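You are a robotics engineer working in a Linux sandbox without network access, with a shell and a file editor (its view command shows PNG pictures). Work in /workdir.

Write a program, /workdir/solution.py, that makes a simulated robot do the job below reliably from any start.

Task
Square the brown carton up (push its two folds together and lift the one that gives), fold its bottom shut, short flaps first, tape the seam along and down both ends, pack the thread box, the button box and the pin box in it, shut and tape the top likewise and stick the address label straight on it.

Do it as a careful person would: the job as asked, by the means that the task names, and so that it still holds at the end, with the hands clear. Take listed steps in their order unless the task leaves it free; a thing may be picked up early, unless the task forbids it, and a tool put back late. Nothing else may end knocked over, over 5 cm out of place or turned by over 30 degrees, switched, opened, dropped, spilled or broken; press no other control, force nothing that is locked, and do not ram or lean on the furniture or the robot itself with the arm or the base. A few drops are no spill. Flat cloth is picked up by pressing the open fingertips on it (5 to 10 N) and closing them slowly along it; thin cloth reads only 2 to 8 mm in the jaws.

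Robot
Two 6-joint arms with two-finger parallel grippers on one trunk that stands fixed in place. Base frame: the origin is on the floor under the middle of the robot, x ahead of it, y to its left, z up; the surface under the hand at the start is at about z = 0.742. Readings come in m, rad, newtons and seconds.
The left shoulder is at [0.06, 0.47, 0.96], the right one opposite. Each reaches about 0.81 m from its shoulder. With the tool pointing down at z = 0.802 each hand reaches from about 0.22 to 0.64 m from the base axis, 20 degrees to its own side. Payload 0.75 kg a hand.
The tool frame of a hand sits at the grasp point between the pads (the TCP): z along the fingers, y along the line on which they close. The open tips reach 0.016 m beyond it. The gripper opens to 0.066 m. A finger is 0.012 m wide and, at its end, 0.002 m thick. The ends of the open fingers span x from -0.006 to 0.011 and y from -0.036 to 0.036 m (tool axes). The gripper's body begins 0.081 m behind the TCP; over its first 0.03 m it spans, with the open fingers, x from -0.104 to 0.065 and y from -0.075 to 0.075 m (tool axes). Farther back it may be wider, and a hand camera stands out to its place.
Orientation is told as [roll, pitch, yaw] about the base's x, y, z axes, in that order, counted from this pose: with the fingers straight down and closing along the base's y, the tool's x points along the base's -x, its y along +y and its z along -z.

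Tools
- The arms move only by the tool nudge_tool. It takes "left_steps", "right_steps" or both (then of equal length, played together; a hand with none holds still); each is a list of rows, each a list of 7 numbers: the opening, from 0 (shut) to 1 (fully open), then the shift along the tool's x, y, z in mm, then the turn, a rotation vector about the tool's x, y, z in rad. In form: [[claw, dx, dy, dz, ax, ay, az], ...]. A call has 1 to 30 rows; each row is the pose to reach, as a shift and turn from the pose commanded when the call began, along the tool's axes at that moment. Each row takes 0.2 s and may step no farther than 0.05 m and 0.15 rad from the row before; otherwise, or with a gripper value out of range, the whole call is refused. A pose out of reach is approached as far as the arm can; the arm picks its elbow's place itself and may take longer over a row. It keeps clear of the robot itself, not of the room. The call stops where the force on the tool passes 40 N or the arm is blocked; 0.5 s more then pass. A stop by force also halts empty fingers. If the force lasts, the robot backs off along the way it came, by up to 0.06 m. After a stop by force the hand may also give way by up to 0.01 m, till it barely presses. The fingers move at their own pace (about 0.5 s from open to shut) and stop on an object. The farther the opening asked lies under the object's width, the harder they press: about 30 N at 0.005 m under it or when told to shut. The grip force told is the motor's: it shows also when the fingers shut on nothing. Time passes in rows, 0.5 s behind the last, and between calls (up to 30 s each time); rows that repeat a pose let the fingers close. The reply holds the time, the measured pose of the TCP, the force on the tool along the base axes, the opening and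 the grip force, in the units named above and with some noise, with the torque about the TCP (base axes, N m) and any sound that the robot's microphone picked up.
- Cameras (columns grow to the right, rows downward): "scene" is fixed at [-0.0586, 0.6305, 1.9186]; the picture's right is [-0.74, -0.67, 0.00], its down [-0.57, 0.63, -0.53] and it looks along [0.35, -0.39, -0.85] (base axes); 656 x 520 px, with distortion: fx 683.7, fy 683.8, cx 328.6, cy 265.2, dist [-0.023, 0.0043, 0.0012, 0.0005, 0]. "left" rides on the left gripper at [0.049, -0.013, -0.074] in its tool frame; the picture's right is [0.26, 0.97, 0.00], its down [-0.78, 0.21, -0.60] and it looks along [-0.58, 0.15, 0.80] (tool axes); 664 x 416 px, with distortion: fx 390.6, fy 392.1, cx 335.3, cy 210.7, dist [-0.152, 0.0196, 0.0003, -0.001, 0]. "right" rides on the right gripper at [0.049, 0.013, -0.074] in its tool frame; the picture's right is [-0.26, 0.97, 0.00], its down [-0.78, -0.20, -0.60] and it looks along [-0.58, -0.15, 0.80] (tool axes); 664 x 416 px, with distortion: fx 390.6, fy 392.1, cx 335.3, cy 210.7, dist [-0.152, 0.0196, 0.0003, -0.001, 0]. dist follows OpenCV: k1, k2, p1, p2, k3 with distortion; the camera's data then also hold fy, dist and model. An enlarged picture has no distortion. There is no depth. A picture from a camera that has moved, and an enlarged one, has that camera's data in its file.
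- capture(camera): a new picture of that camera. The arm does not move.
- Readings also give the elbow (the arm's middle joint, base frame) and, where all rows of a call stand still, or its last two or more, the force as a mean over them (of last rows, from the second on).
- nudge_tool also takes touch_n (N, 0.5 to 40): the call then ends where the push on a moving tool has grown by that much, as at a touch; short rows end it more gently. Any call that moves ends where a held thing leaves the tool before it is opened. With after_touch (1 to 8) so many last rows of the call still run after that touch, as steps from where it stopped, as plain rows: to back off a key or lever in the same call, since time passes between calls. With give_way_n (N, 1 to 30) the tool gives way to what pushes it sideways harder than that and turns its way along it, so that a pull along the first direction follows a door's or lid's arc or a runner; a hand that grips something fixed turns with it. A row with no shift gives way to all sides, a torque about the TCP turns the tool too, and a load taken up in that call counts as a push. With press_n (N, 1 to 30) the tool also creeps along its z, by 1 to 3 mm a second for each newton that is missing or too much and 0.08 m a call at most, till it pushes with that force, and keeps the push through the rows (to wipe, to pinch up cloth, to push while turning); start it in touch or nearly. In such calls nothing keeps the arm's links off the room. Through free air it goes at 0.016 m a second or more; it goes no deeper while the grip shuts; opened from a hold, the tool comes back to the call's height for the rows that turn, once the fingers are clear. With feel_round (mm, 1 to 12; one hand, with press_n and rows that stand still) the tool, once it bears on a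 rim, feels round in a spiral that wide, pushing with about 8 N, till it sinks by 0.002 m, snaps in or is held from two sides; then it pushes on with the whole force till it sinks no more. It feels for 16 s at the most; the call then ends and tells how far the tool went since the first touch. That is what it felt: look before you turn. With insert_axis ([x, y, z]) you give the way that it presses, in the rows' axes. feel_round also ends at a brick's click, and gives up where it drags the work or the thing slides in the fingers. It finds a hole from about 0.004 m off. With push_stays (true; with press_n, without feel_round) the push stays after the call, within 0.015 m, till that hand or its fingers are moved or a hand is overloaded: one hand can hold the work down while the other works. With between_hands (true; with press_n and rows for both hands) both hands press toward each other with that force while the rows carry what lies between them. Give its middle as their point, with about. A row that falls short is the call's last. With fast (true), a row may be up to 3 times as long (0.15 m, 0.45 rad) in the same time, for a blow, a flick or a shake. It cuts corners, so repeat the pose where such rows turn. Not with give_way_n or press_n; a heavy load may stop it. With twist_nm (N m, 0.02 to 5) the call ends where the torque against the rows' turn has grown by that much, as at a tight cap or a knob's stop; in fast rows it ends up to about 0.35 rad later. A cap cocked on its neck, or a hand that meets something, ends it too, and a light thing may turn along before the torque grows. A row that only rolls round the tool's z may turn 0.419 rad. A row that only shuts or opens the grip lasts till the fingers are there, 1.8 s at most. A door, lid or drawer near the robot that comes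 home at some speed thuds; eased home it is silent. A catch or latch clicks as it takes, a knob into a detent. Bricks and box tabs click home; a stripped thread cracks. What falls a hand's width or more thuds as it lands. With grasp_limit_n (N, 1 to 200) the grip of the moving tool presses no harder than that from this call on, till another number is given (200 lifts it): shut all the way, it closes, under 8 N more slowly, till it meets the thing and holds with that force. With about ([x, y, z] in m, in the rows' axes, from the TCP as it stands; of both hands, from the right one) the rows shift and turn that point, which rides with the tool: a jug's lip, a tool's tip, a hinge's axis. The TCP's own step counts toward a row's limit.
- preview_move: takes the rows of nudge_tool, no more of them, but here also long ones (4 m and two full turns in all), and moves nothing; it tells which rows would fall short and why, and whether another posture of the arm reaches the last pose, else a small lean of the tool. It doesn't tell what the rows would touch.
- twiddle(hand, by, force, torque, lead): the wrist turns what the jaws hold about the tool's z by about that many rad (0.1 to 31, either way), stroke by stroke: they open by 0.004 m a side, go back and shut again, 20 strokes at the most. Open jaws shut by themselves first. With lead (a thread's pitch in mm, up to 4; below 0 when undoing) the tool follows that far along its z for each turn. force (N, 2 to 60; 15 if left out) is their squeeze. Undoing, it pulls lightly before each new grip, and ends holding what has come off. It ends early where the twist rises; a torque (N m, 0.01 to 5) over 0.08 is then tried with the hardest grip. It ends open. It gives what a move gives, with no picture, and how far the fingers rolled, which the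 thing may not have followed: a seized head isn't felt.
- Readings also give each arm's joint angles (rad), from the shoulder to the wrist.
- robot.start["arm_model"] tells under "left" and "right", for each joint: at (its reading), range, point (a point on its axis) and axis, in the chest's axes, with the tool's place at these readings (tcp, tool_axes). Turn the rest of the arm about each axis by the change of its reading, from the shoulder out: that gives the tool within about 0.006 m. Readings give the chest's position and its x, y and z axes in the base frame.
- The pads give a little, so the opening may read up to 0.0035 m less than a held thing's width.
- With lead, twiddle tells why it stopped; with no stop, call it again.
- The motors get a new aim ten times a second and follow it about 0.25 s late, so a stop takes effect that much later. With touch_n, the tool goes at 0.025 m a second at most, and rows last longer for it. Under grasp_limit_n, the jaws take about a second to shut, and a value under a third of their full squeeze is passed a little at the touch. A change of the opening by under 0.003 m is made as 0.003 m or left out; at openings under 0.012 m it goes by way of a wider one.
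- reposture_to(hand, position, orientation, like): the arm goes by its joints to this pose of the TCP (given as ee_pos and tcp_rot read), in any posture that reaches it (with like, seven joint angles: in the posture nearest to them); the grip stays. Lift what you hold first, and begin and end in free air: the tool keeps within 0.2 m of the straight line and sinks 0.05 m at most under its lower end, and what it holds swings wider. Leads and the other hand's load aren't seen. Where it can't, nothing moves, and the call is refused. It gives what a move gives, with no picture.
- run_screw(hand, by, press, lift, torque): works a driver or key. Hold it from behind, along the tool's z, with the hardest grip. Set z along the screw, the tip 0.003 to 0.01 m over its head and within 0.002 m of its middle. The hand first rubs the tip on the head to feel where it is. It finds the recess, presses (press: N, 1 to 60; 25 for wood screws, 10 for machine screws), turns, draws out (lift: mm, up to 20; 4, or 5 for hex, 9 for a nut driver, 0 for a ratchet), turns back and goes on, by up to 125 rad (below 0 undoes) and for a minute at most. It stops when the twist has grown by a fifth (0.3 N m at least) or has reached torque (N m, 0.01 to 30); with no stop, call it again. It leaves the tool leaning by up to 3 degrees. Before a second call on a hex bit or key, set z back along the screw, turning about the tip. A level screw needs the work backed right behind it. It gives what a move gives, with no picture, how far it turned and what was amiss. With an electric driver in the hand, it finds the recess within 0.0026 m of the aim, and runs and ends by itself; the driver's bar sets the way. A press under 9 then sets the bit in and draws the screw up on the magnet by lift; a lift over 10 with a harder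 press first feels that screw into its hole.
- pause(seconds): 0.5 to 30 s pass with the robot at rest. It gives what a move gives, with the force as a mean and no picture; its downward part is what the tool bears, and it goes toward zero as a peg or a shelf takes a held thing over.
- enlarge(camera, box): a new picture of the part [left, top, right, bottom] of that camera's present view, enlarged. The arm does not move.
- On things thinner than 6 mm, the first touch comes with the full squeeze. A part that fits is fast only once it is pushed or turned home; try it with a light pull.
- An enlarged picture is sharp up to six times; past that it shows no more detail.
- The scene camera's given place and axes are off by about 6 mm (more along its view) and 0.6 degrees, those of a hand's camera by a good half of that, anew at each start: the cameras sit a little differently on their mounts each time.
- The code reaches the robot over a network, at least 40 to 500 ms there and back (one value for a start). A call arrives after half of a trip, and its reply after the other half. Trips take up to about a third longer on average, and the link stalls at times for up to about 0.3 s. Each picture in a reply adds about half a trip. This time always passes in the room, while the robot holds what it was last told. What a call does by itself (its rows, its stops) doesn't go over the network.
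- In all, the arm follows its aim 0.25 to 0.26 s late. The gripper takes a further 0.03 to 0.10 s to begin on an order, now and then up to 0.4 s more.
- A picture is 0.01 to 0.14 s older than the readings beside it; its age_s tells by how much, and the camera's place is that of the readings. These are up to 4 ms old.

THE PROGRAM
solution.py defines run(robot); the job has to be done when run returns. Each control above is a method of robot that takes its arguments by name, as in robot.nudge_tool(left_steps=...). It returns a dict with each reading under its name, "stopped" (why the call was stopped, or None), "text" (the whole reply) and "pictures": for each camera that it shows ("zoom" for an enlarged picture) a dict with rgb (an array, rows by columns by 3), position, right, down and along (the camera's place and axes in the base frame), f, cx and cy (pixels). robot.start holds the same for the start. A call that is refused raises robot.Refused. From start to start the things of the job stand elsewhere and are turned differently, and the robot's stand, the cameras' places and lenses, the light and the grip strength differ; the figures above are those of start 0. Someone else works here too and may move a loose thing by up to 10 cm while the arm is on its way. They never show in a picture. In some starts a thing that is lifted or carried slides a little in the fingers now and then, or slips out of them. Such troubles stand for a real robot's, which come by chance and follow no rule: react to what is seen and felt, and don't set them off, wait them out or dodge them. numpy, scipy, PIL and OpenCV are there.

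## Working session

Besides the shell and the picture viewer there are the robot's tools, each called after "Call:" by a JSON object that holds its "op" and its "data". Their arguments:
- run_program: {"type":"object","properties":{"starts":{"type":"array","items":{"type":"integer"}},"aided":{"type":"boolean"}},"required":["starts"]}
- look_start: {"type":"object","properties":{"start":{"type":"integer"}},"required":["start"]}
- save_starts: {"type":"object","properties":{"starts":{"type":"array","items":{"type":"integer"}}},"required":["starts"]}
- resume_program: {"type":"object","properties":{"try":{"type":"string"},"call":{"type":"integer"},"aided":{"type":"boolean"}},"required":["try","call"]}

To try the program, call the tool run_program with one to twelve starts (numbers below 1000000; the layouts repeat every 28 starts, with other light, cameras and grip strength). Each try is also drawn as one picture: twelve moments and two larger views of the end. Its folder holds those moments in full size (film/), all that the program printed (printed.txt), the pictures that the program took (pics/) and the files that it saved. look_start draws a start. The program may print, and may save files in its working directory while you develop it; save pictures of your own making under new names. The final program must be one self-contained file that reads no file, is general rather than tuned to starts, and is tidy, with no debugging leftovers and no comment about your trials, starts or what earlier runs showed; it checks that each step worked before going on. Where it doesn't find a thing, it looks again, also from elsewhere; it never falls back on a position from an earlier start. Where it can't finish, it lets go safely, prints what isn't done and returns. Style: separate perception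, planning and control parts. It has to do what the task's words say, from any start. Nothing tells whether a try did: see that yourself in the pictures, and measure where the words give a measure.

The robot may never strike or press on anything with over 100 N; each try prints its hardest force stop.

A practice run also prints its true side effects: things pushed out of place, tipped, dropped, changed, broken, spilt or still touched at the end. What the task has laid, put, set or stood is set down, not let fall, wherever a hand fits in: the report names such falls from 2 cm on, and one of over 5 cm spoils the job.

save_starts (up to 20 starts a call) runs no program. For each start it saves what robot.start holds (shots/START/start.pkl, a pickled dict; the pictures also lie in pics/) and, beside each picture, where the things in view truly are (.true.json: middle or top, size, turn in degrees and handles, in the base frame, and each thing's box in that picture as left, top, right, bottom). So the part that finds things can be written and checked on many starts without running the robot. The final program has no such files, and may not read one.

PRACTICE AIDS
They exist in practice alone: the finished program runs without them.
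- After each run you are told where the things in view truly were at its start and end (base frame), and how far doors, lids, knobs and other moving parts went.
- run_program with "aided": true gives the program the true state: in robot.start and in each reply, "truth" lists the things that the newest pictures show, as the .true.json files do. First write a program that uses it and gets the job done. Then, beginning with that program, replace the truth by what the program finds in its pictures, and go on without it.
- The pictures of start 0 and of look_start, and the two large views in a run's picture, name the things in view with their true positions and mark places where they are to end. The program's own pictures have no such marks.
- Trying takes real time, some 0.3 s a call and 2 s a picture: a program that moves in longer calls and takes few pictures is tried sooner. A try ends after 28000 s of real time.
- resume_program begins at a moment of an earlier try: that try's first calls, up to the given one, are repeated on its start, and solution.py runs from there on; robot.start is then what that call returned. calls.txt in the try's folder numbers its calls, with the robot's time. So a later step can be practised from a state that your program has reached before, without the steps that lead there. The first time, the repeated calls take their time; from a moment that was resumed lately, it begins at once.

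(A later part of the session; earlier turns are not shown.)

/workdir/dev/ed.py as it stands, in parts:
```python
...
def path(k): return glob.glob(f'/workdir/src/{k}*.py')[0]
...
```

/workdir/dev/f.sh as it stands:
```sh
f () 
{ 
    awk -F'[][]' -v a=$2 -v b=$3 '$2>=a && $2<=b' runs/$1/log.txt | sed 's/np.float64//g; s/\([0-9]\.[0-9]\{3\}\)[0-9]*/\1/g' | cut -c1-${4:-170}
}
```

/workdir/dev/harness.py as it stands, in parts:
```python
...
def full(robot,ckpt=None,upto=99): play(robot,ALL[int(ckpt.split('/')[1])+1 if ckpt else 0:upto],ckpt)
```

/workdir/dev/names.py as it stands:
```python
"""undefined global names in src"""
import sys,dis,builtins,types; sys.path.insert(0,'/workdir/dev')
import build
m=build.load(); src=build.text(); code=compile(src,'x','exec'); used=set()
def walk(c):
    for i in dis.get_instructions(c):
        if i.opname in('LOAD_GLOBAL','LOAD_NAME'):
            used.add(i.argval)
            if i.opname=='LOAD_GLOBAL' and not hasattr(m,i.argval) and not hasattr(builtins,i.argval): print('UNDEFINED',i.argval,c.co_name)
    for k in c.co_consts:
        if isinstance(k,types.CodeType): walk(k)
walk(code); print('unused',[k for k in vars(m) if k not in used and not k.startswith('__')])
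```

```bash
cd /workdir && ls && ls src dev && cat solution.py
```

```text
bak
dev
pics
runs
shots
solution.py
src
start0
view
dev:
D
L
S
T
V
__pycache__
build.py
cal1.py
cal15.pkl
cal2.py
calchk.py
calview.py
dry.py
ed.py
exp_label.py
f.sh
fake.py
fake2.py
fitfr.py
fitk.py
flaptest.py
harness.py
hp.py
jumps.py
last.sh
layouts.py
lib.py
mats.pkl
model.py
mont.py
moves.py
mv.py
mz.py
names.py
packopt.py
plan.py
rect.py
refit.py
shots.py
sidehold.py
steps.py
tab.py
tp.py
vis.py

src:
10_geometry.py
20_arm.py
30_vision.py
35_shapes.py
40_calibration.py
50_planning.py
55_paths.py
56_paths2.py
60_control.py
70_workplace.py
80_survey.py
82_square.py
84_close.py
86_pack.py
90_run.py
import sys; sys.path.insert(0,'/workdir/dev')
from harness import *
def exp(place):
    place.gun_lift=None; recover(place); look_for_carton(place)
_ff=sol.fold_flaps; done=[]
def ff(place,short):
    if short or done: return _ff(place,short)
    done.append(1); arms=place.arms; carton=place.things[CARTON]
    paths,_,cost=folding_paths(carton,short,place.fixed())
    place.take_places({s: p[0] for s,p in paths.items()}); arms.settle(*SIDES)
    arms.move({s: p[1:3] for s,p in paths.items()}, step=0.01)
    arms.grip(RIGHT,0.0)
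    arms.move({LEFT: paths[LEFT][3:]}, step=0.01)
    arms.grip(RIGHT,0.7); arms.shift(RIGHT,.06*Z)
    log('UNEQUAL'); look_for_carton(place)
sol.fold_flaps=ff
def run(robot): play(robot,[exp,ALL[9],ALL[10],ALL[11],ALL[12]],'090_start2/trouble')
```

```bash
cd /workdir && . dev/f.sh; f 093_start2 430 660 150 | cut -c1-170 | head -150
```

```text
[440] spot [ 0.358 -0.029  0.792] -20 1.0 0.71
[447] track [ 0.358 -0.028  0.792] -20 [91.  1. -2. -0. 46.] 0.71
[447]    true (array([ 0.359, -0.028,  0.792]), -20.0) Kbf=90 lbf=90 ltf=49 lw=90 rtf=-2 rw=90 ([0.383, 0.04, 0.792], -20.0, 90)
[447] CKPT exp t=996 real=30 cpu=3
[447] closing place [ 0.358 -0.028  0.792] -20 [ 0.395 -0.07   0.792] -27 4.18 0.07
[452] track [ 0.358 -0.028  0.792] -20 [91.  2. -4. -0. 46.] 0.79
[452]    true (array([ 0.359, -0.028,  0.792]), -20.0) fbf=90 lbf=90 ltf=49 lw=90 rbf=90 rtf=-2 rw=90 ([0.383, 0.04, 0.792], -20.0, 90)
[465] track [ 0.401 -0.074  0.792] -26 [91.  1. -1. -2. 47.] 0.75
[465]    true (array([ 0.402, -0.074,  0.792]), -27.0) Kbf=90 fbf=90 ftf=-1 lbf=90 ltf=49 lw=90 rtf=-2 rw=90 ([0.434, -0.009, 0.792], -27.0, 90)
[465] closing place [ 0.401 -0.074  0.792] -26 [ 0.395 -0.07   0.792] -27 0.1 0.07
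[465] fold 0.0
[470] track [ 0.4   -0.073  0.792] -27 [90.  1. -3. -3. 46.] 0.64
[470]    true (array([ 0.402, -0.074,  0.792]), -27.0) ftf=-1 ltf=49 lw=90 rbf=90 rtf=-2 rw=90 ([0.434, -0.009, 0.792], -27.0, 90)
[481] track [ 0.402 -0.075  0.792] -27 [91.  1. 52. -3. 51.] 0.81
[481]    true (array([ 0.404, -0.076,  0.792]), -27.0) Kbf=90 ftf=-1 lbf=90 ltf=54 lw=90 rtf=54 rw=90 ([0.436, -0.011, 0.792], -27.0, 90)
[481] fold 0.520
[486] track [ 0.402 -0.076  0.792] -27 [91.  1. 52. -3. 51.] 0.68
[486]    true (array([ 0.404, -0.076,  0.792]), -27.0) fbf=90 ftf=-1 lbf=90 ltf=54 lw=90 rbf=90 rtf=54 rw=90 ([0.436, -0.011, 0.792], -27.0, 90)
[496] track [ 0.401 -0.077  0.792] -27 [91.  1. 80. -3. 82.] 0.83
[496]    true (array([ 0.403, -0.078,  0.792]), -27.0) Kbf=90 ftf=-1 lbf=90 ltf=84 lw=90 rtf=83 rw=90 ([0.435, -0.013, 0.792], -27.0, 90)
[506] UNEQUAL
[507] spot [ 0.414 -0.053  0.792] -26 1.0 0.83
[512] track [ 0.412 -0.052  0.792] -25 [91. -1. 82. 42. 84.] 0.89
[512]    true (array([ 0.415, -0.052,  0.792]), -26.0) Kbf=90 Ktf=-1 fbf=90 ftf=42 lbf=90 ltf=86 lw=90 rbf=90 rtf=86 rw=90 ([0.446, 0.013, 0.792], -26
[512] fold 0.0
[517] track [ 0.413 -0.052  0.792] -25 [91. -1. 83. 42. 86.] 0.88
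[517]    true (array([ 0.415, -0.052,  0.792]), -26.0) Kbf=90 Ktf=-1 fbf=90 ftf=42 ltf=86 lw=90 rbf=90 rtf=86 rw=90 ([0.446, 0.013, 0.792], -26.0, 90)
[528] track [ 0.414 -0.052  0.792] -26 [91. 49. 83. 95. 83.] 0.83
[528]    true (array([ 0.416, -0.053,  0.792]), -26.0) Kbf=90 Ktf=52 ftf=42 ltf=87 lw=90 rbf=90 rtf=87 rw=90 ([0.448, 0.012, 0.792], -26.0, 90)
[528] CKPT 9 t=1198 real=229 cpu=13
[528] shove None
[531] recognise tape gun [ 0.593 -0.335  0.769] 71 [0.72]
[548] track [ 0.414 -0.053  0.792] -26 [89. 52. 83. 93. 85.] 0.72
[548]    true (array([ 0.416, -0.053,  0.792]), -26.0) Ktf=52 ftf=42 ltf=87 lw=90 rbf=90 rtf=87 rw=90 ([0.448, 0.012, 0.792], -26.0, 90)
[552] bear [-0.001 -0.002  0.005]
[554] gun 0.56 [-2.  0.  4.] [ 0. -0.  0.]
[555]   roll (0.124, -0.04, 78, 0, 0) at [120.   1. -42.]  F [ 9. 18. -4.] g 21.8 q2 1.43
[557] heard rip, rip
[557]   roll (0.109, -0.002, 78, -7, 0) at [103.   2.  -4.]  F [  7.   3. -13.] g 22.3 q2 1.38
[558]   roll (0.111, 0.028, 77, -1, 0) at [98.  3. 28.]  F [  1.   3. -11.] g 21.8 q2 1.31
[560]   roll (0.088, 0.026, 77, -1, 0) at [89.  2. 28.]  F [ 7. 18. -1.] g 21.8 q2 1.36
[561] heard rip, rip
[561]   roll (0.035, 0.014, 77, -1, -12) at [47.  0. 17.]  F [ 5. 12.  8.] g 21.8 q2 1.47
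[568] bear [ 0.000  0.002 -0.000]
[569] heard rip, rip
[570] heard rip, rip, rip
[570]   roll (-0.104, 0.014, 45, -1, -10) at [-101.   -2.   14.]  F [  6. -10.  -1.] g 22.0 q2 1.54
[571]   roll (-0.119, -0.005, 28, 0, 0) at [-117.    0.   -4.]  F [  8. -12.  -1.] g 21.8 q2 1.44
[572]   roll (-0.114, -0.008, 26, 2, -1) at [-116.    4.   -7.]  F [-4.  2.  1.] g 22.0 q2 1.45
[573]   roll (-0.114, (-0.008), 26, 3.5, -1) at [-115.    2.   -8.]  F [-1. -2. -0.] g 21.8 q2 1.45
[574]   roll (-0.114, (-0.007), 26, 5, -1) at [-115.    2.   -8.]  F [-2. -3. -4.] g 22.0 q2 1.45
[575] heard rip
[575]   roll (-0.114, (-0.007), 26, 6.5, -1) at [-114.    1.   -7.]  F [-3. -2. -5.] g 22.0 q2 1.45
[576] heard rip
[576]   roll (-0.114, (-0.006), 26, 8, -1) at [-110.    1.   -7.]  F [-7.  0. -7.] g 22.3 q2 1.45
[577] heard rip
[577]   roll (-0.114, (-0.029), 26, 8, -1) at [-110.    4.  -29.]  F [-8.  2.  0.] g 22.3 q2 1.45
[578] heard snap, rip, snap
[578]   roll (-0.114, (-0.029), 44, 7, 0) at [-99.   2. -31.]  F [-12.  15.  -9.] g 23.4 q2 1.57
[579]   roll (-0.13, 0.04, 58, 0, 0) at [-125.   -0.   43.]  F [ -1.   1. -12.] g 22.9 q2 1.47
[584]   roll (-0.1, 0.065, 62, 0, 0) at [-94.   0.  68.]  F [-1.  3. -9.] g 22.7 q2 1.44
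[593] recognise tape gun [ 0.598 -0.338  0.769] 70 [0.75]
[603] track [ 0.415 -0.052  0.792] -26 [90. 90. 90. 88. 90.] 0.89
[603]    true (array([ 0.416, -0.053,  0.792]), -26.0) Ktf=90 ([0.448, 0.012, 0.792], -26.0, 90)
[603] tape [0.72 0.74 0.58 0.61 0.6  0.56 0.61 0.59 0.4  0.45]
[603] CKPT 10 t=1376 real=415 cpu=15
[603] shove None
[606] recognise label feeder [ 0.315 -0.278  0.816] -20 [0.84]
[621] label 0.923 [ 0.000 -0.002 -0.000] [0.  0.  0.3]
[624] track [ 0.415 -0.052  0.792] -26 [90. 86. 90. 85. 90.] 0.88
[624]    true (array([ 0.416, -0.053,  0.792]), -26.0) Ktf=90 ftf=90 ltf=90 lw=90 rbf=90 rtf=90 rw=90 ([0.448, 0.012, 0.792], -26.0, 90)
[631] bear [-0.002 -0.      0.002]
[640] bear [-0.001 -0.000  0.001]
[646] bear [0.001  0.000 0.001]
[655] track [ 0.414 -0.052  0.792] -26 [90. 83. 90. 84. 90.] 0.94
[655]    true (array([ 0.416, -0.053,  0.792]), -26.0) Ktf=90 ([0.448, 0.012, 0.792], -26.0, 90)
[655] label on 1.0 [0.003 0.035 0.002] -0.738
[655] CKPT 11 t=1486 real=514 cpu=16
[657] CKPT 12 t=1488 real=515 cpu=16
```

```bash
cd /workdir && cp -r src bak/src_e && python3 dev/names.py; cat dev/D; cat dev/build.py; cat dev/harness.py; time dev/D 2>&1 | tail -40
```

```text
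unused ['least_squares', 'slope', 'NEUTRAL', 'run']
#!/bin/bash
export OMP_NUM_THREADS=1; cd /workdir; python3 dev/dry.py $(seq 0 2 27) > /tmp/d1 2>&1 &  python3 dev/dry.py $(seq 1 2 27) > /tmp/d2 2>&1; wait; cat /tmp/d1 /tmp/d2 | cut -c1-${1:-300} | grep -v 's {}$' | head -40
"""concatenates src/*.py; 'load()' execs them with true file names"""
import glob,types,sys
def files(): return sorted(glob.glob('/workdir/src/*.py'))
def text(): return '\n\n\n'.join(open(f).read().strip('\n') for f in files())+'\n'
def load(name='sol'):
    m=types.ModuleType(name); sys.modules[name]=m
    for f in files(): exec(compile(open(f).read(),f,'exec'),m.__dict__)
    return m
if __name__=='__main__': open('/workdir/solution.py','w').write(text())
"""dev wrapper: logs, stores every shot with truth, checkpoints. solution.py: from harness import *; def run(robot): play(robot,[steps],ckpt)"""
import sys,os,io,pickle,time,traceback; sys.path.insert(0,'/workdir/dev')
import build; sol=build.load()
from sol import *
np.set_printoptions(precision=4,suppress=True,linewidth=220)
LOG=None; G=dict(n=0,truth={},t0=time.time(),place=None)
def log(*a):
    global LOG
    LOG=LOG or open('log.txt','a',buffering=1); print(f"[{G['n']}]",*a,file=LOG)
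sol.print=log
def shapes():
    d={k:v for k,v in vars(sol).items() if isinstance(v,Shape)}; d.update(BOX_SHAPES); return d
def dump(o,f):
    ids={id(v):k for k,v in shapes().items()}
    class P(pickle.Pickler):
        def persistent_id(s,x): return 'robot' if isinstance(x,Proxy) else ids.get(id(x)) if isinstance(x,Shape) else None
    P(f).dump(o)
def undump(f,robot=None):
    class U(pickle.Unpickler):
        def persistent_load(s,k): return robot if k=='robot' else shapes()[k]
    return U(f).load()
class Proxy:
    def __init__(s,r): s.r=r; s.start=r.start; s.Refused=r.Refused; G['truth']={t['name']:t for t in r.start.get('truth',[])}
    def __getattr__(s,name):
        if name.startswith('__'): raise AttributeError(name)
        def f(**k):
            try: r=getattr(s.r,name)(**k)
            except s.Refused as e: log('REFUSED',name,str(e)[:150]); raise
            G['n']+=1
            if 'time_s' in r: G['last']=r
            if r.get('pictures'): G['seen']={t['name']:t for t in r.get('truth',[])}; G['truth'].update(G['seen'])
            if r.get('stopped') or 'out of reach' in r.get('text',''): log('!!',r.get('stopped') or [l for l in r['text'].split('\n') if 'out of reach' in l][0][:170])
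            if r.get('heard'): log('heard',r['heard'])
            return r
        return f
_shoot=Workplace.shoot
def shoot(s,camera,box=None):
    sh=_shoot(s,camera,box); pic=dict(sh.picture); pic['rgb']=cv2.imencode('.png',pic['rgb'])[1]
    with open('shots.pkl','ab') as f: dump(dict(n=G['n'],shot=sh._replace(picture=pic),truth=G.get('seen',{}),things=dict(s.things),hands={h:s.arms[h].pose for h in SIDES}),f)
    return sh
Workplace.shoot=shoot
def load_shots(run):
    out=[]; f=open(f'/workdir/runs/{run}/shots.pkl','rb')
    while True:
        try: d=undump(f)
        except EOFError: return out
        out.append(d)
def decoded(d): return d['shot']._replace(picture=dict(d['shot'].picture,rgb=cv2.imdecode(d['shot'].picture['rgb'],1)))
def save(place,name):
    with open(name+'.pkl','wb') as f: dump((G['n'],G['truth'],place),f)
    log('CKPT',name,f"t={G.get('last',{}).get('time_s',0):.0f} real={time.time()-G['t0']:.0f} cpu={time.process_time():.0f}")
def restore(path,robot=None):
    G['n'],G['truth'],place=undump(open(f'/workdir/runs/{path}.pkl','rb'),robot); return place
def show(place,tag='',*hs):
    o=tag
    for h in hs or SIDES:
        H=place.arms[h]; p,R=H.pose; o+=f" |{h[0]} {(p*1000).round().astype(int)} e{np.round((p-H.aim.p)*1000).astype(int)} r{np.round(np.degrees(rotvec(R@H.aim.R.T))).astype(int)} F{H.force.round().astype(int)} g{H.opening*1000:.0f}"
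    log(o)
def play(robot,steps,ckpt=None):
    r=Proxy(robot); place=restore(ckpt,r) if ckpt else Workplace(r); G['place']=place
    if ckpt:
        was=[place.arms[h].read[0] for h in SIDES]; place.arms._note(robot.start)
        if max(norm(place.arms[h].read[0]-w) for h,w in zip(SIDES,was))>.012: log('REPLAY DIVERGED'); return
    for i,s in enumerate(steps):
        try: s(place)
        except Trouble as e: log('TROUBLE',s.__name__,e,[f'{f.name}:{f.lineno}' for f in traceback.extract_tb(e.__traceback__)][1:]); save(place,'trouble'); return
        except Exception: log(traceback.format_exc()[-1200:]); return
        save(place,G.get('names',{}).get(i,s.__name__))
def truth_things():
    import layouts; return layouts.from_truth(G['truth'])
def joints(tag=''):
    T=G.get('seen',{}); c=T.get('brown carton')
    log('   true',tag,' '.join(f"{''.join(w[0] if w!='back' else 'K' for w in n.split()[2:])}={t['now']:.0f}" for n,t in sorted(T.items()) if 'now' in t and 'carton' in n and abs(t['now'])>.9 and 'back wall' not in n),(c['centre'],c['yaw'],c['tilt']) if c else '')
def errors(place):
    T=G['truth']; o=''
    for k,n,off,da in ((CARTON,'brown carton',ZERO,0),(GUN,'blue tape gun',vec(.037,.0075,0),0),(FEEDER,'address label',ZERO,90),*((b,b,ZERO,0) for b in BOX_SIZES)):
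        if k in place.things and n in T:
            t=place.things[k]; o+=f" {k.split()[0]} {((t.p-vec(*T[n]['centre'])-turn(Z,T[n]['yaw'])@off)*1000).round().astype(int)[:2]}{wrap(heading(t.R[:,0])-T[n]['yaw']-da,KINDS[k].period):.0f}"
    log('   errors',o)

def true_carton():
    T=G['truth']; W=[vec(*T[k]['centre']) for k in ('brown carton','brown carton back wall') if k in T]; return (np.mean(W,0).round(3),T['brown carton']['yaw'])
_track=sol.track
def track(*a,**k):
    r=_track(*a,**k); joints(str(true_carton())); return r
sol.track=track
def named(name,f): g=lambda p:f(p); g.__name__=name; return g

def true_gun():
    t=G.get('seen',{}).get('blue tape gun'); return t
_roll=sol.roll
def roll(place,stages,hold=0):
    r=_roll(place,stages,hold); spy(place,stages[-1]); return r
sol.roll=roll
def spy(place,tag):
    c=place.things[CARTON]; H=place.arms[RIGHT]; o=''
    if G.get('spy'):
        place.shoot_closely(H.point(),.1); g=H.held.carried(HOME,H.pose); T=G['seen']
        if 'blue tape gun' in T: t=gun_truth(T['blue tape gun'],g.R); o=f"true {(c.R.T@(t.point(ROLLER)-c.top)*1000).round()} rot {np.degrees(rotvec(g.R.T@t.R)).round(1)} {T.get('brown carton',{}).get('centre')}"
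    log('  roll',tag,'at',(c.R.T@(H.point()-c.top)*1000).round(),o,'F',(c.R.T@H.force).round(),'g',round(H.opening*1000,1),'q2',H.q[2].round(2))
_settle=Arms.settle
def settle(s,*sides,**k):
    n=G['n']; e0=[(s[h].point()-s[h].point(s[h].aim[:2]))*1000 for h in sides]; _settle(s,*sides,**k)
    if G.get('spy'): log('  settle',G['n']-n,[(a.round(),((s[h].point()-s[h].point(s[h].aim[:2]))*1000).round()) for a,h in zip(e0,sides)])
Arms.settle=settle
def gun_truth(t,R):
    c=vec(*t['centre']); h=vec(*t['handles'][0])-c
    def f(x):
        Q=rot(x)@R; g=Q[:,0]
        return np.r_[(Q@[-.094,-.0175,0]-h)/.001,(Q[2,2]-np.cos(np.radians(t['tilt'])))/.01,g@turn(Z,t['yaw'])[:,1]/.01,x/.5]
    Q=rot(least_squares(f,np.zeros(3)).x)@R; return Thing(GUN_SHAPE,c+Q@vec(.037,.0075,0),Q)
_send=Arms._send
def send(s,rows,options):
    before={h:s[h].read_q.copy() for h in rows}
    _send(s,rows,options)
    with open('moves.pkl','ab') as f:
        for h,row in rows.items():
            H=s[h]; qs=[nearest_form(posture(h,c.p,c.R),H.read_q) for c in row[-3:]]
            pickle.dump(dict(n=G['n'],side=h,sent=qs,read=H.read_q,before=before[h],rub=H.rubbing,load=H.load,centre=H.load_centre,push=H.aim.push,bias=H.bias,step=H.in_step,opt=bool(options),off=H.offsets,aim=H.aimed_q),f)
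Arms._send=send

ALL=[named(f'{i}',s) for i,(s,_) in enumerate(STEPS)]
def full(robot,ckpt=None,upto=99): play(robot,ALL[int(ckpt.split('/')[1])+1 if ckpt else 0:upto],ckpt)
2 291 calls 19s {'roll arms': -7}
4 291 calls 23s {'roll arms': -7}
8 309 calls 31s {'roll arms': -7}
24 323 calls 46s {'roll arms': -7}
15 297 calls 17s {'roll arms': -7}
21 322 calls 35s {'roll arms': -7}
25 309 calls 33s {'roll arms': -7}
real	7m5.023s
user	12m25.383s
sys	0m33.392s
```

```bash
cd /workdir && cat > solution.py <<'E'
import sys; sys.path.insert(0,'/workdir/dev')
from harness import *
def run(robot): full(robot)
E
```

```text
(no output)
```

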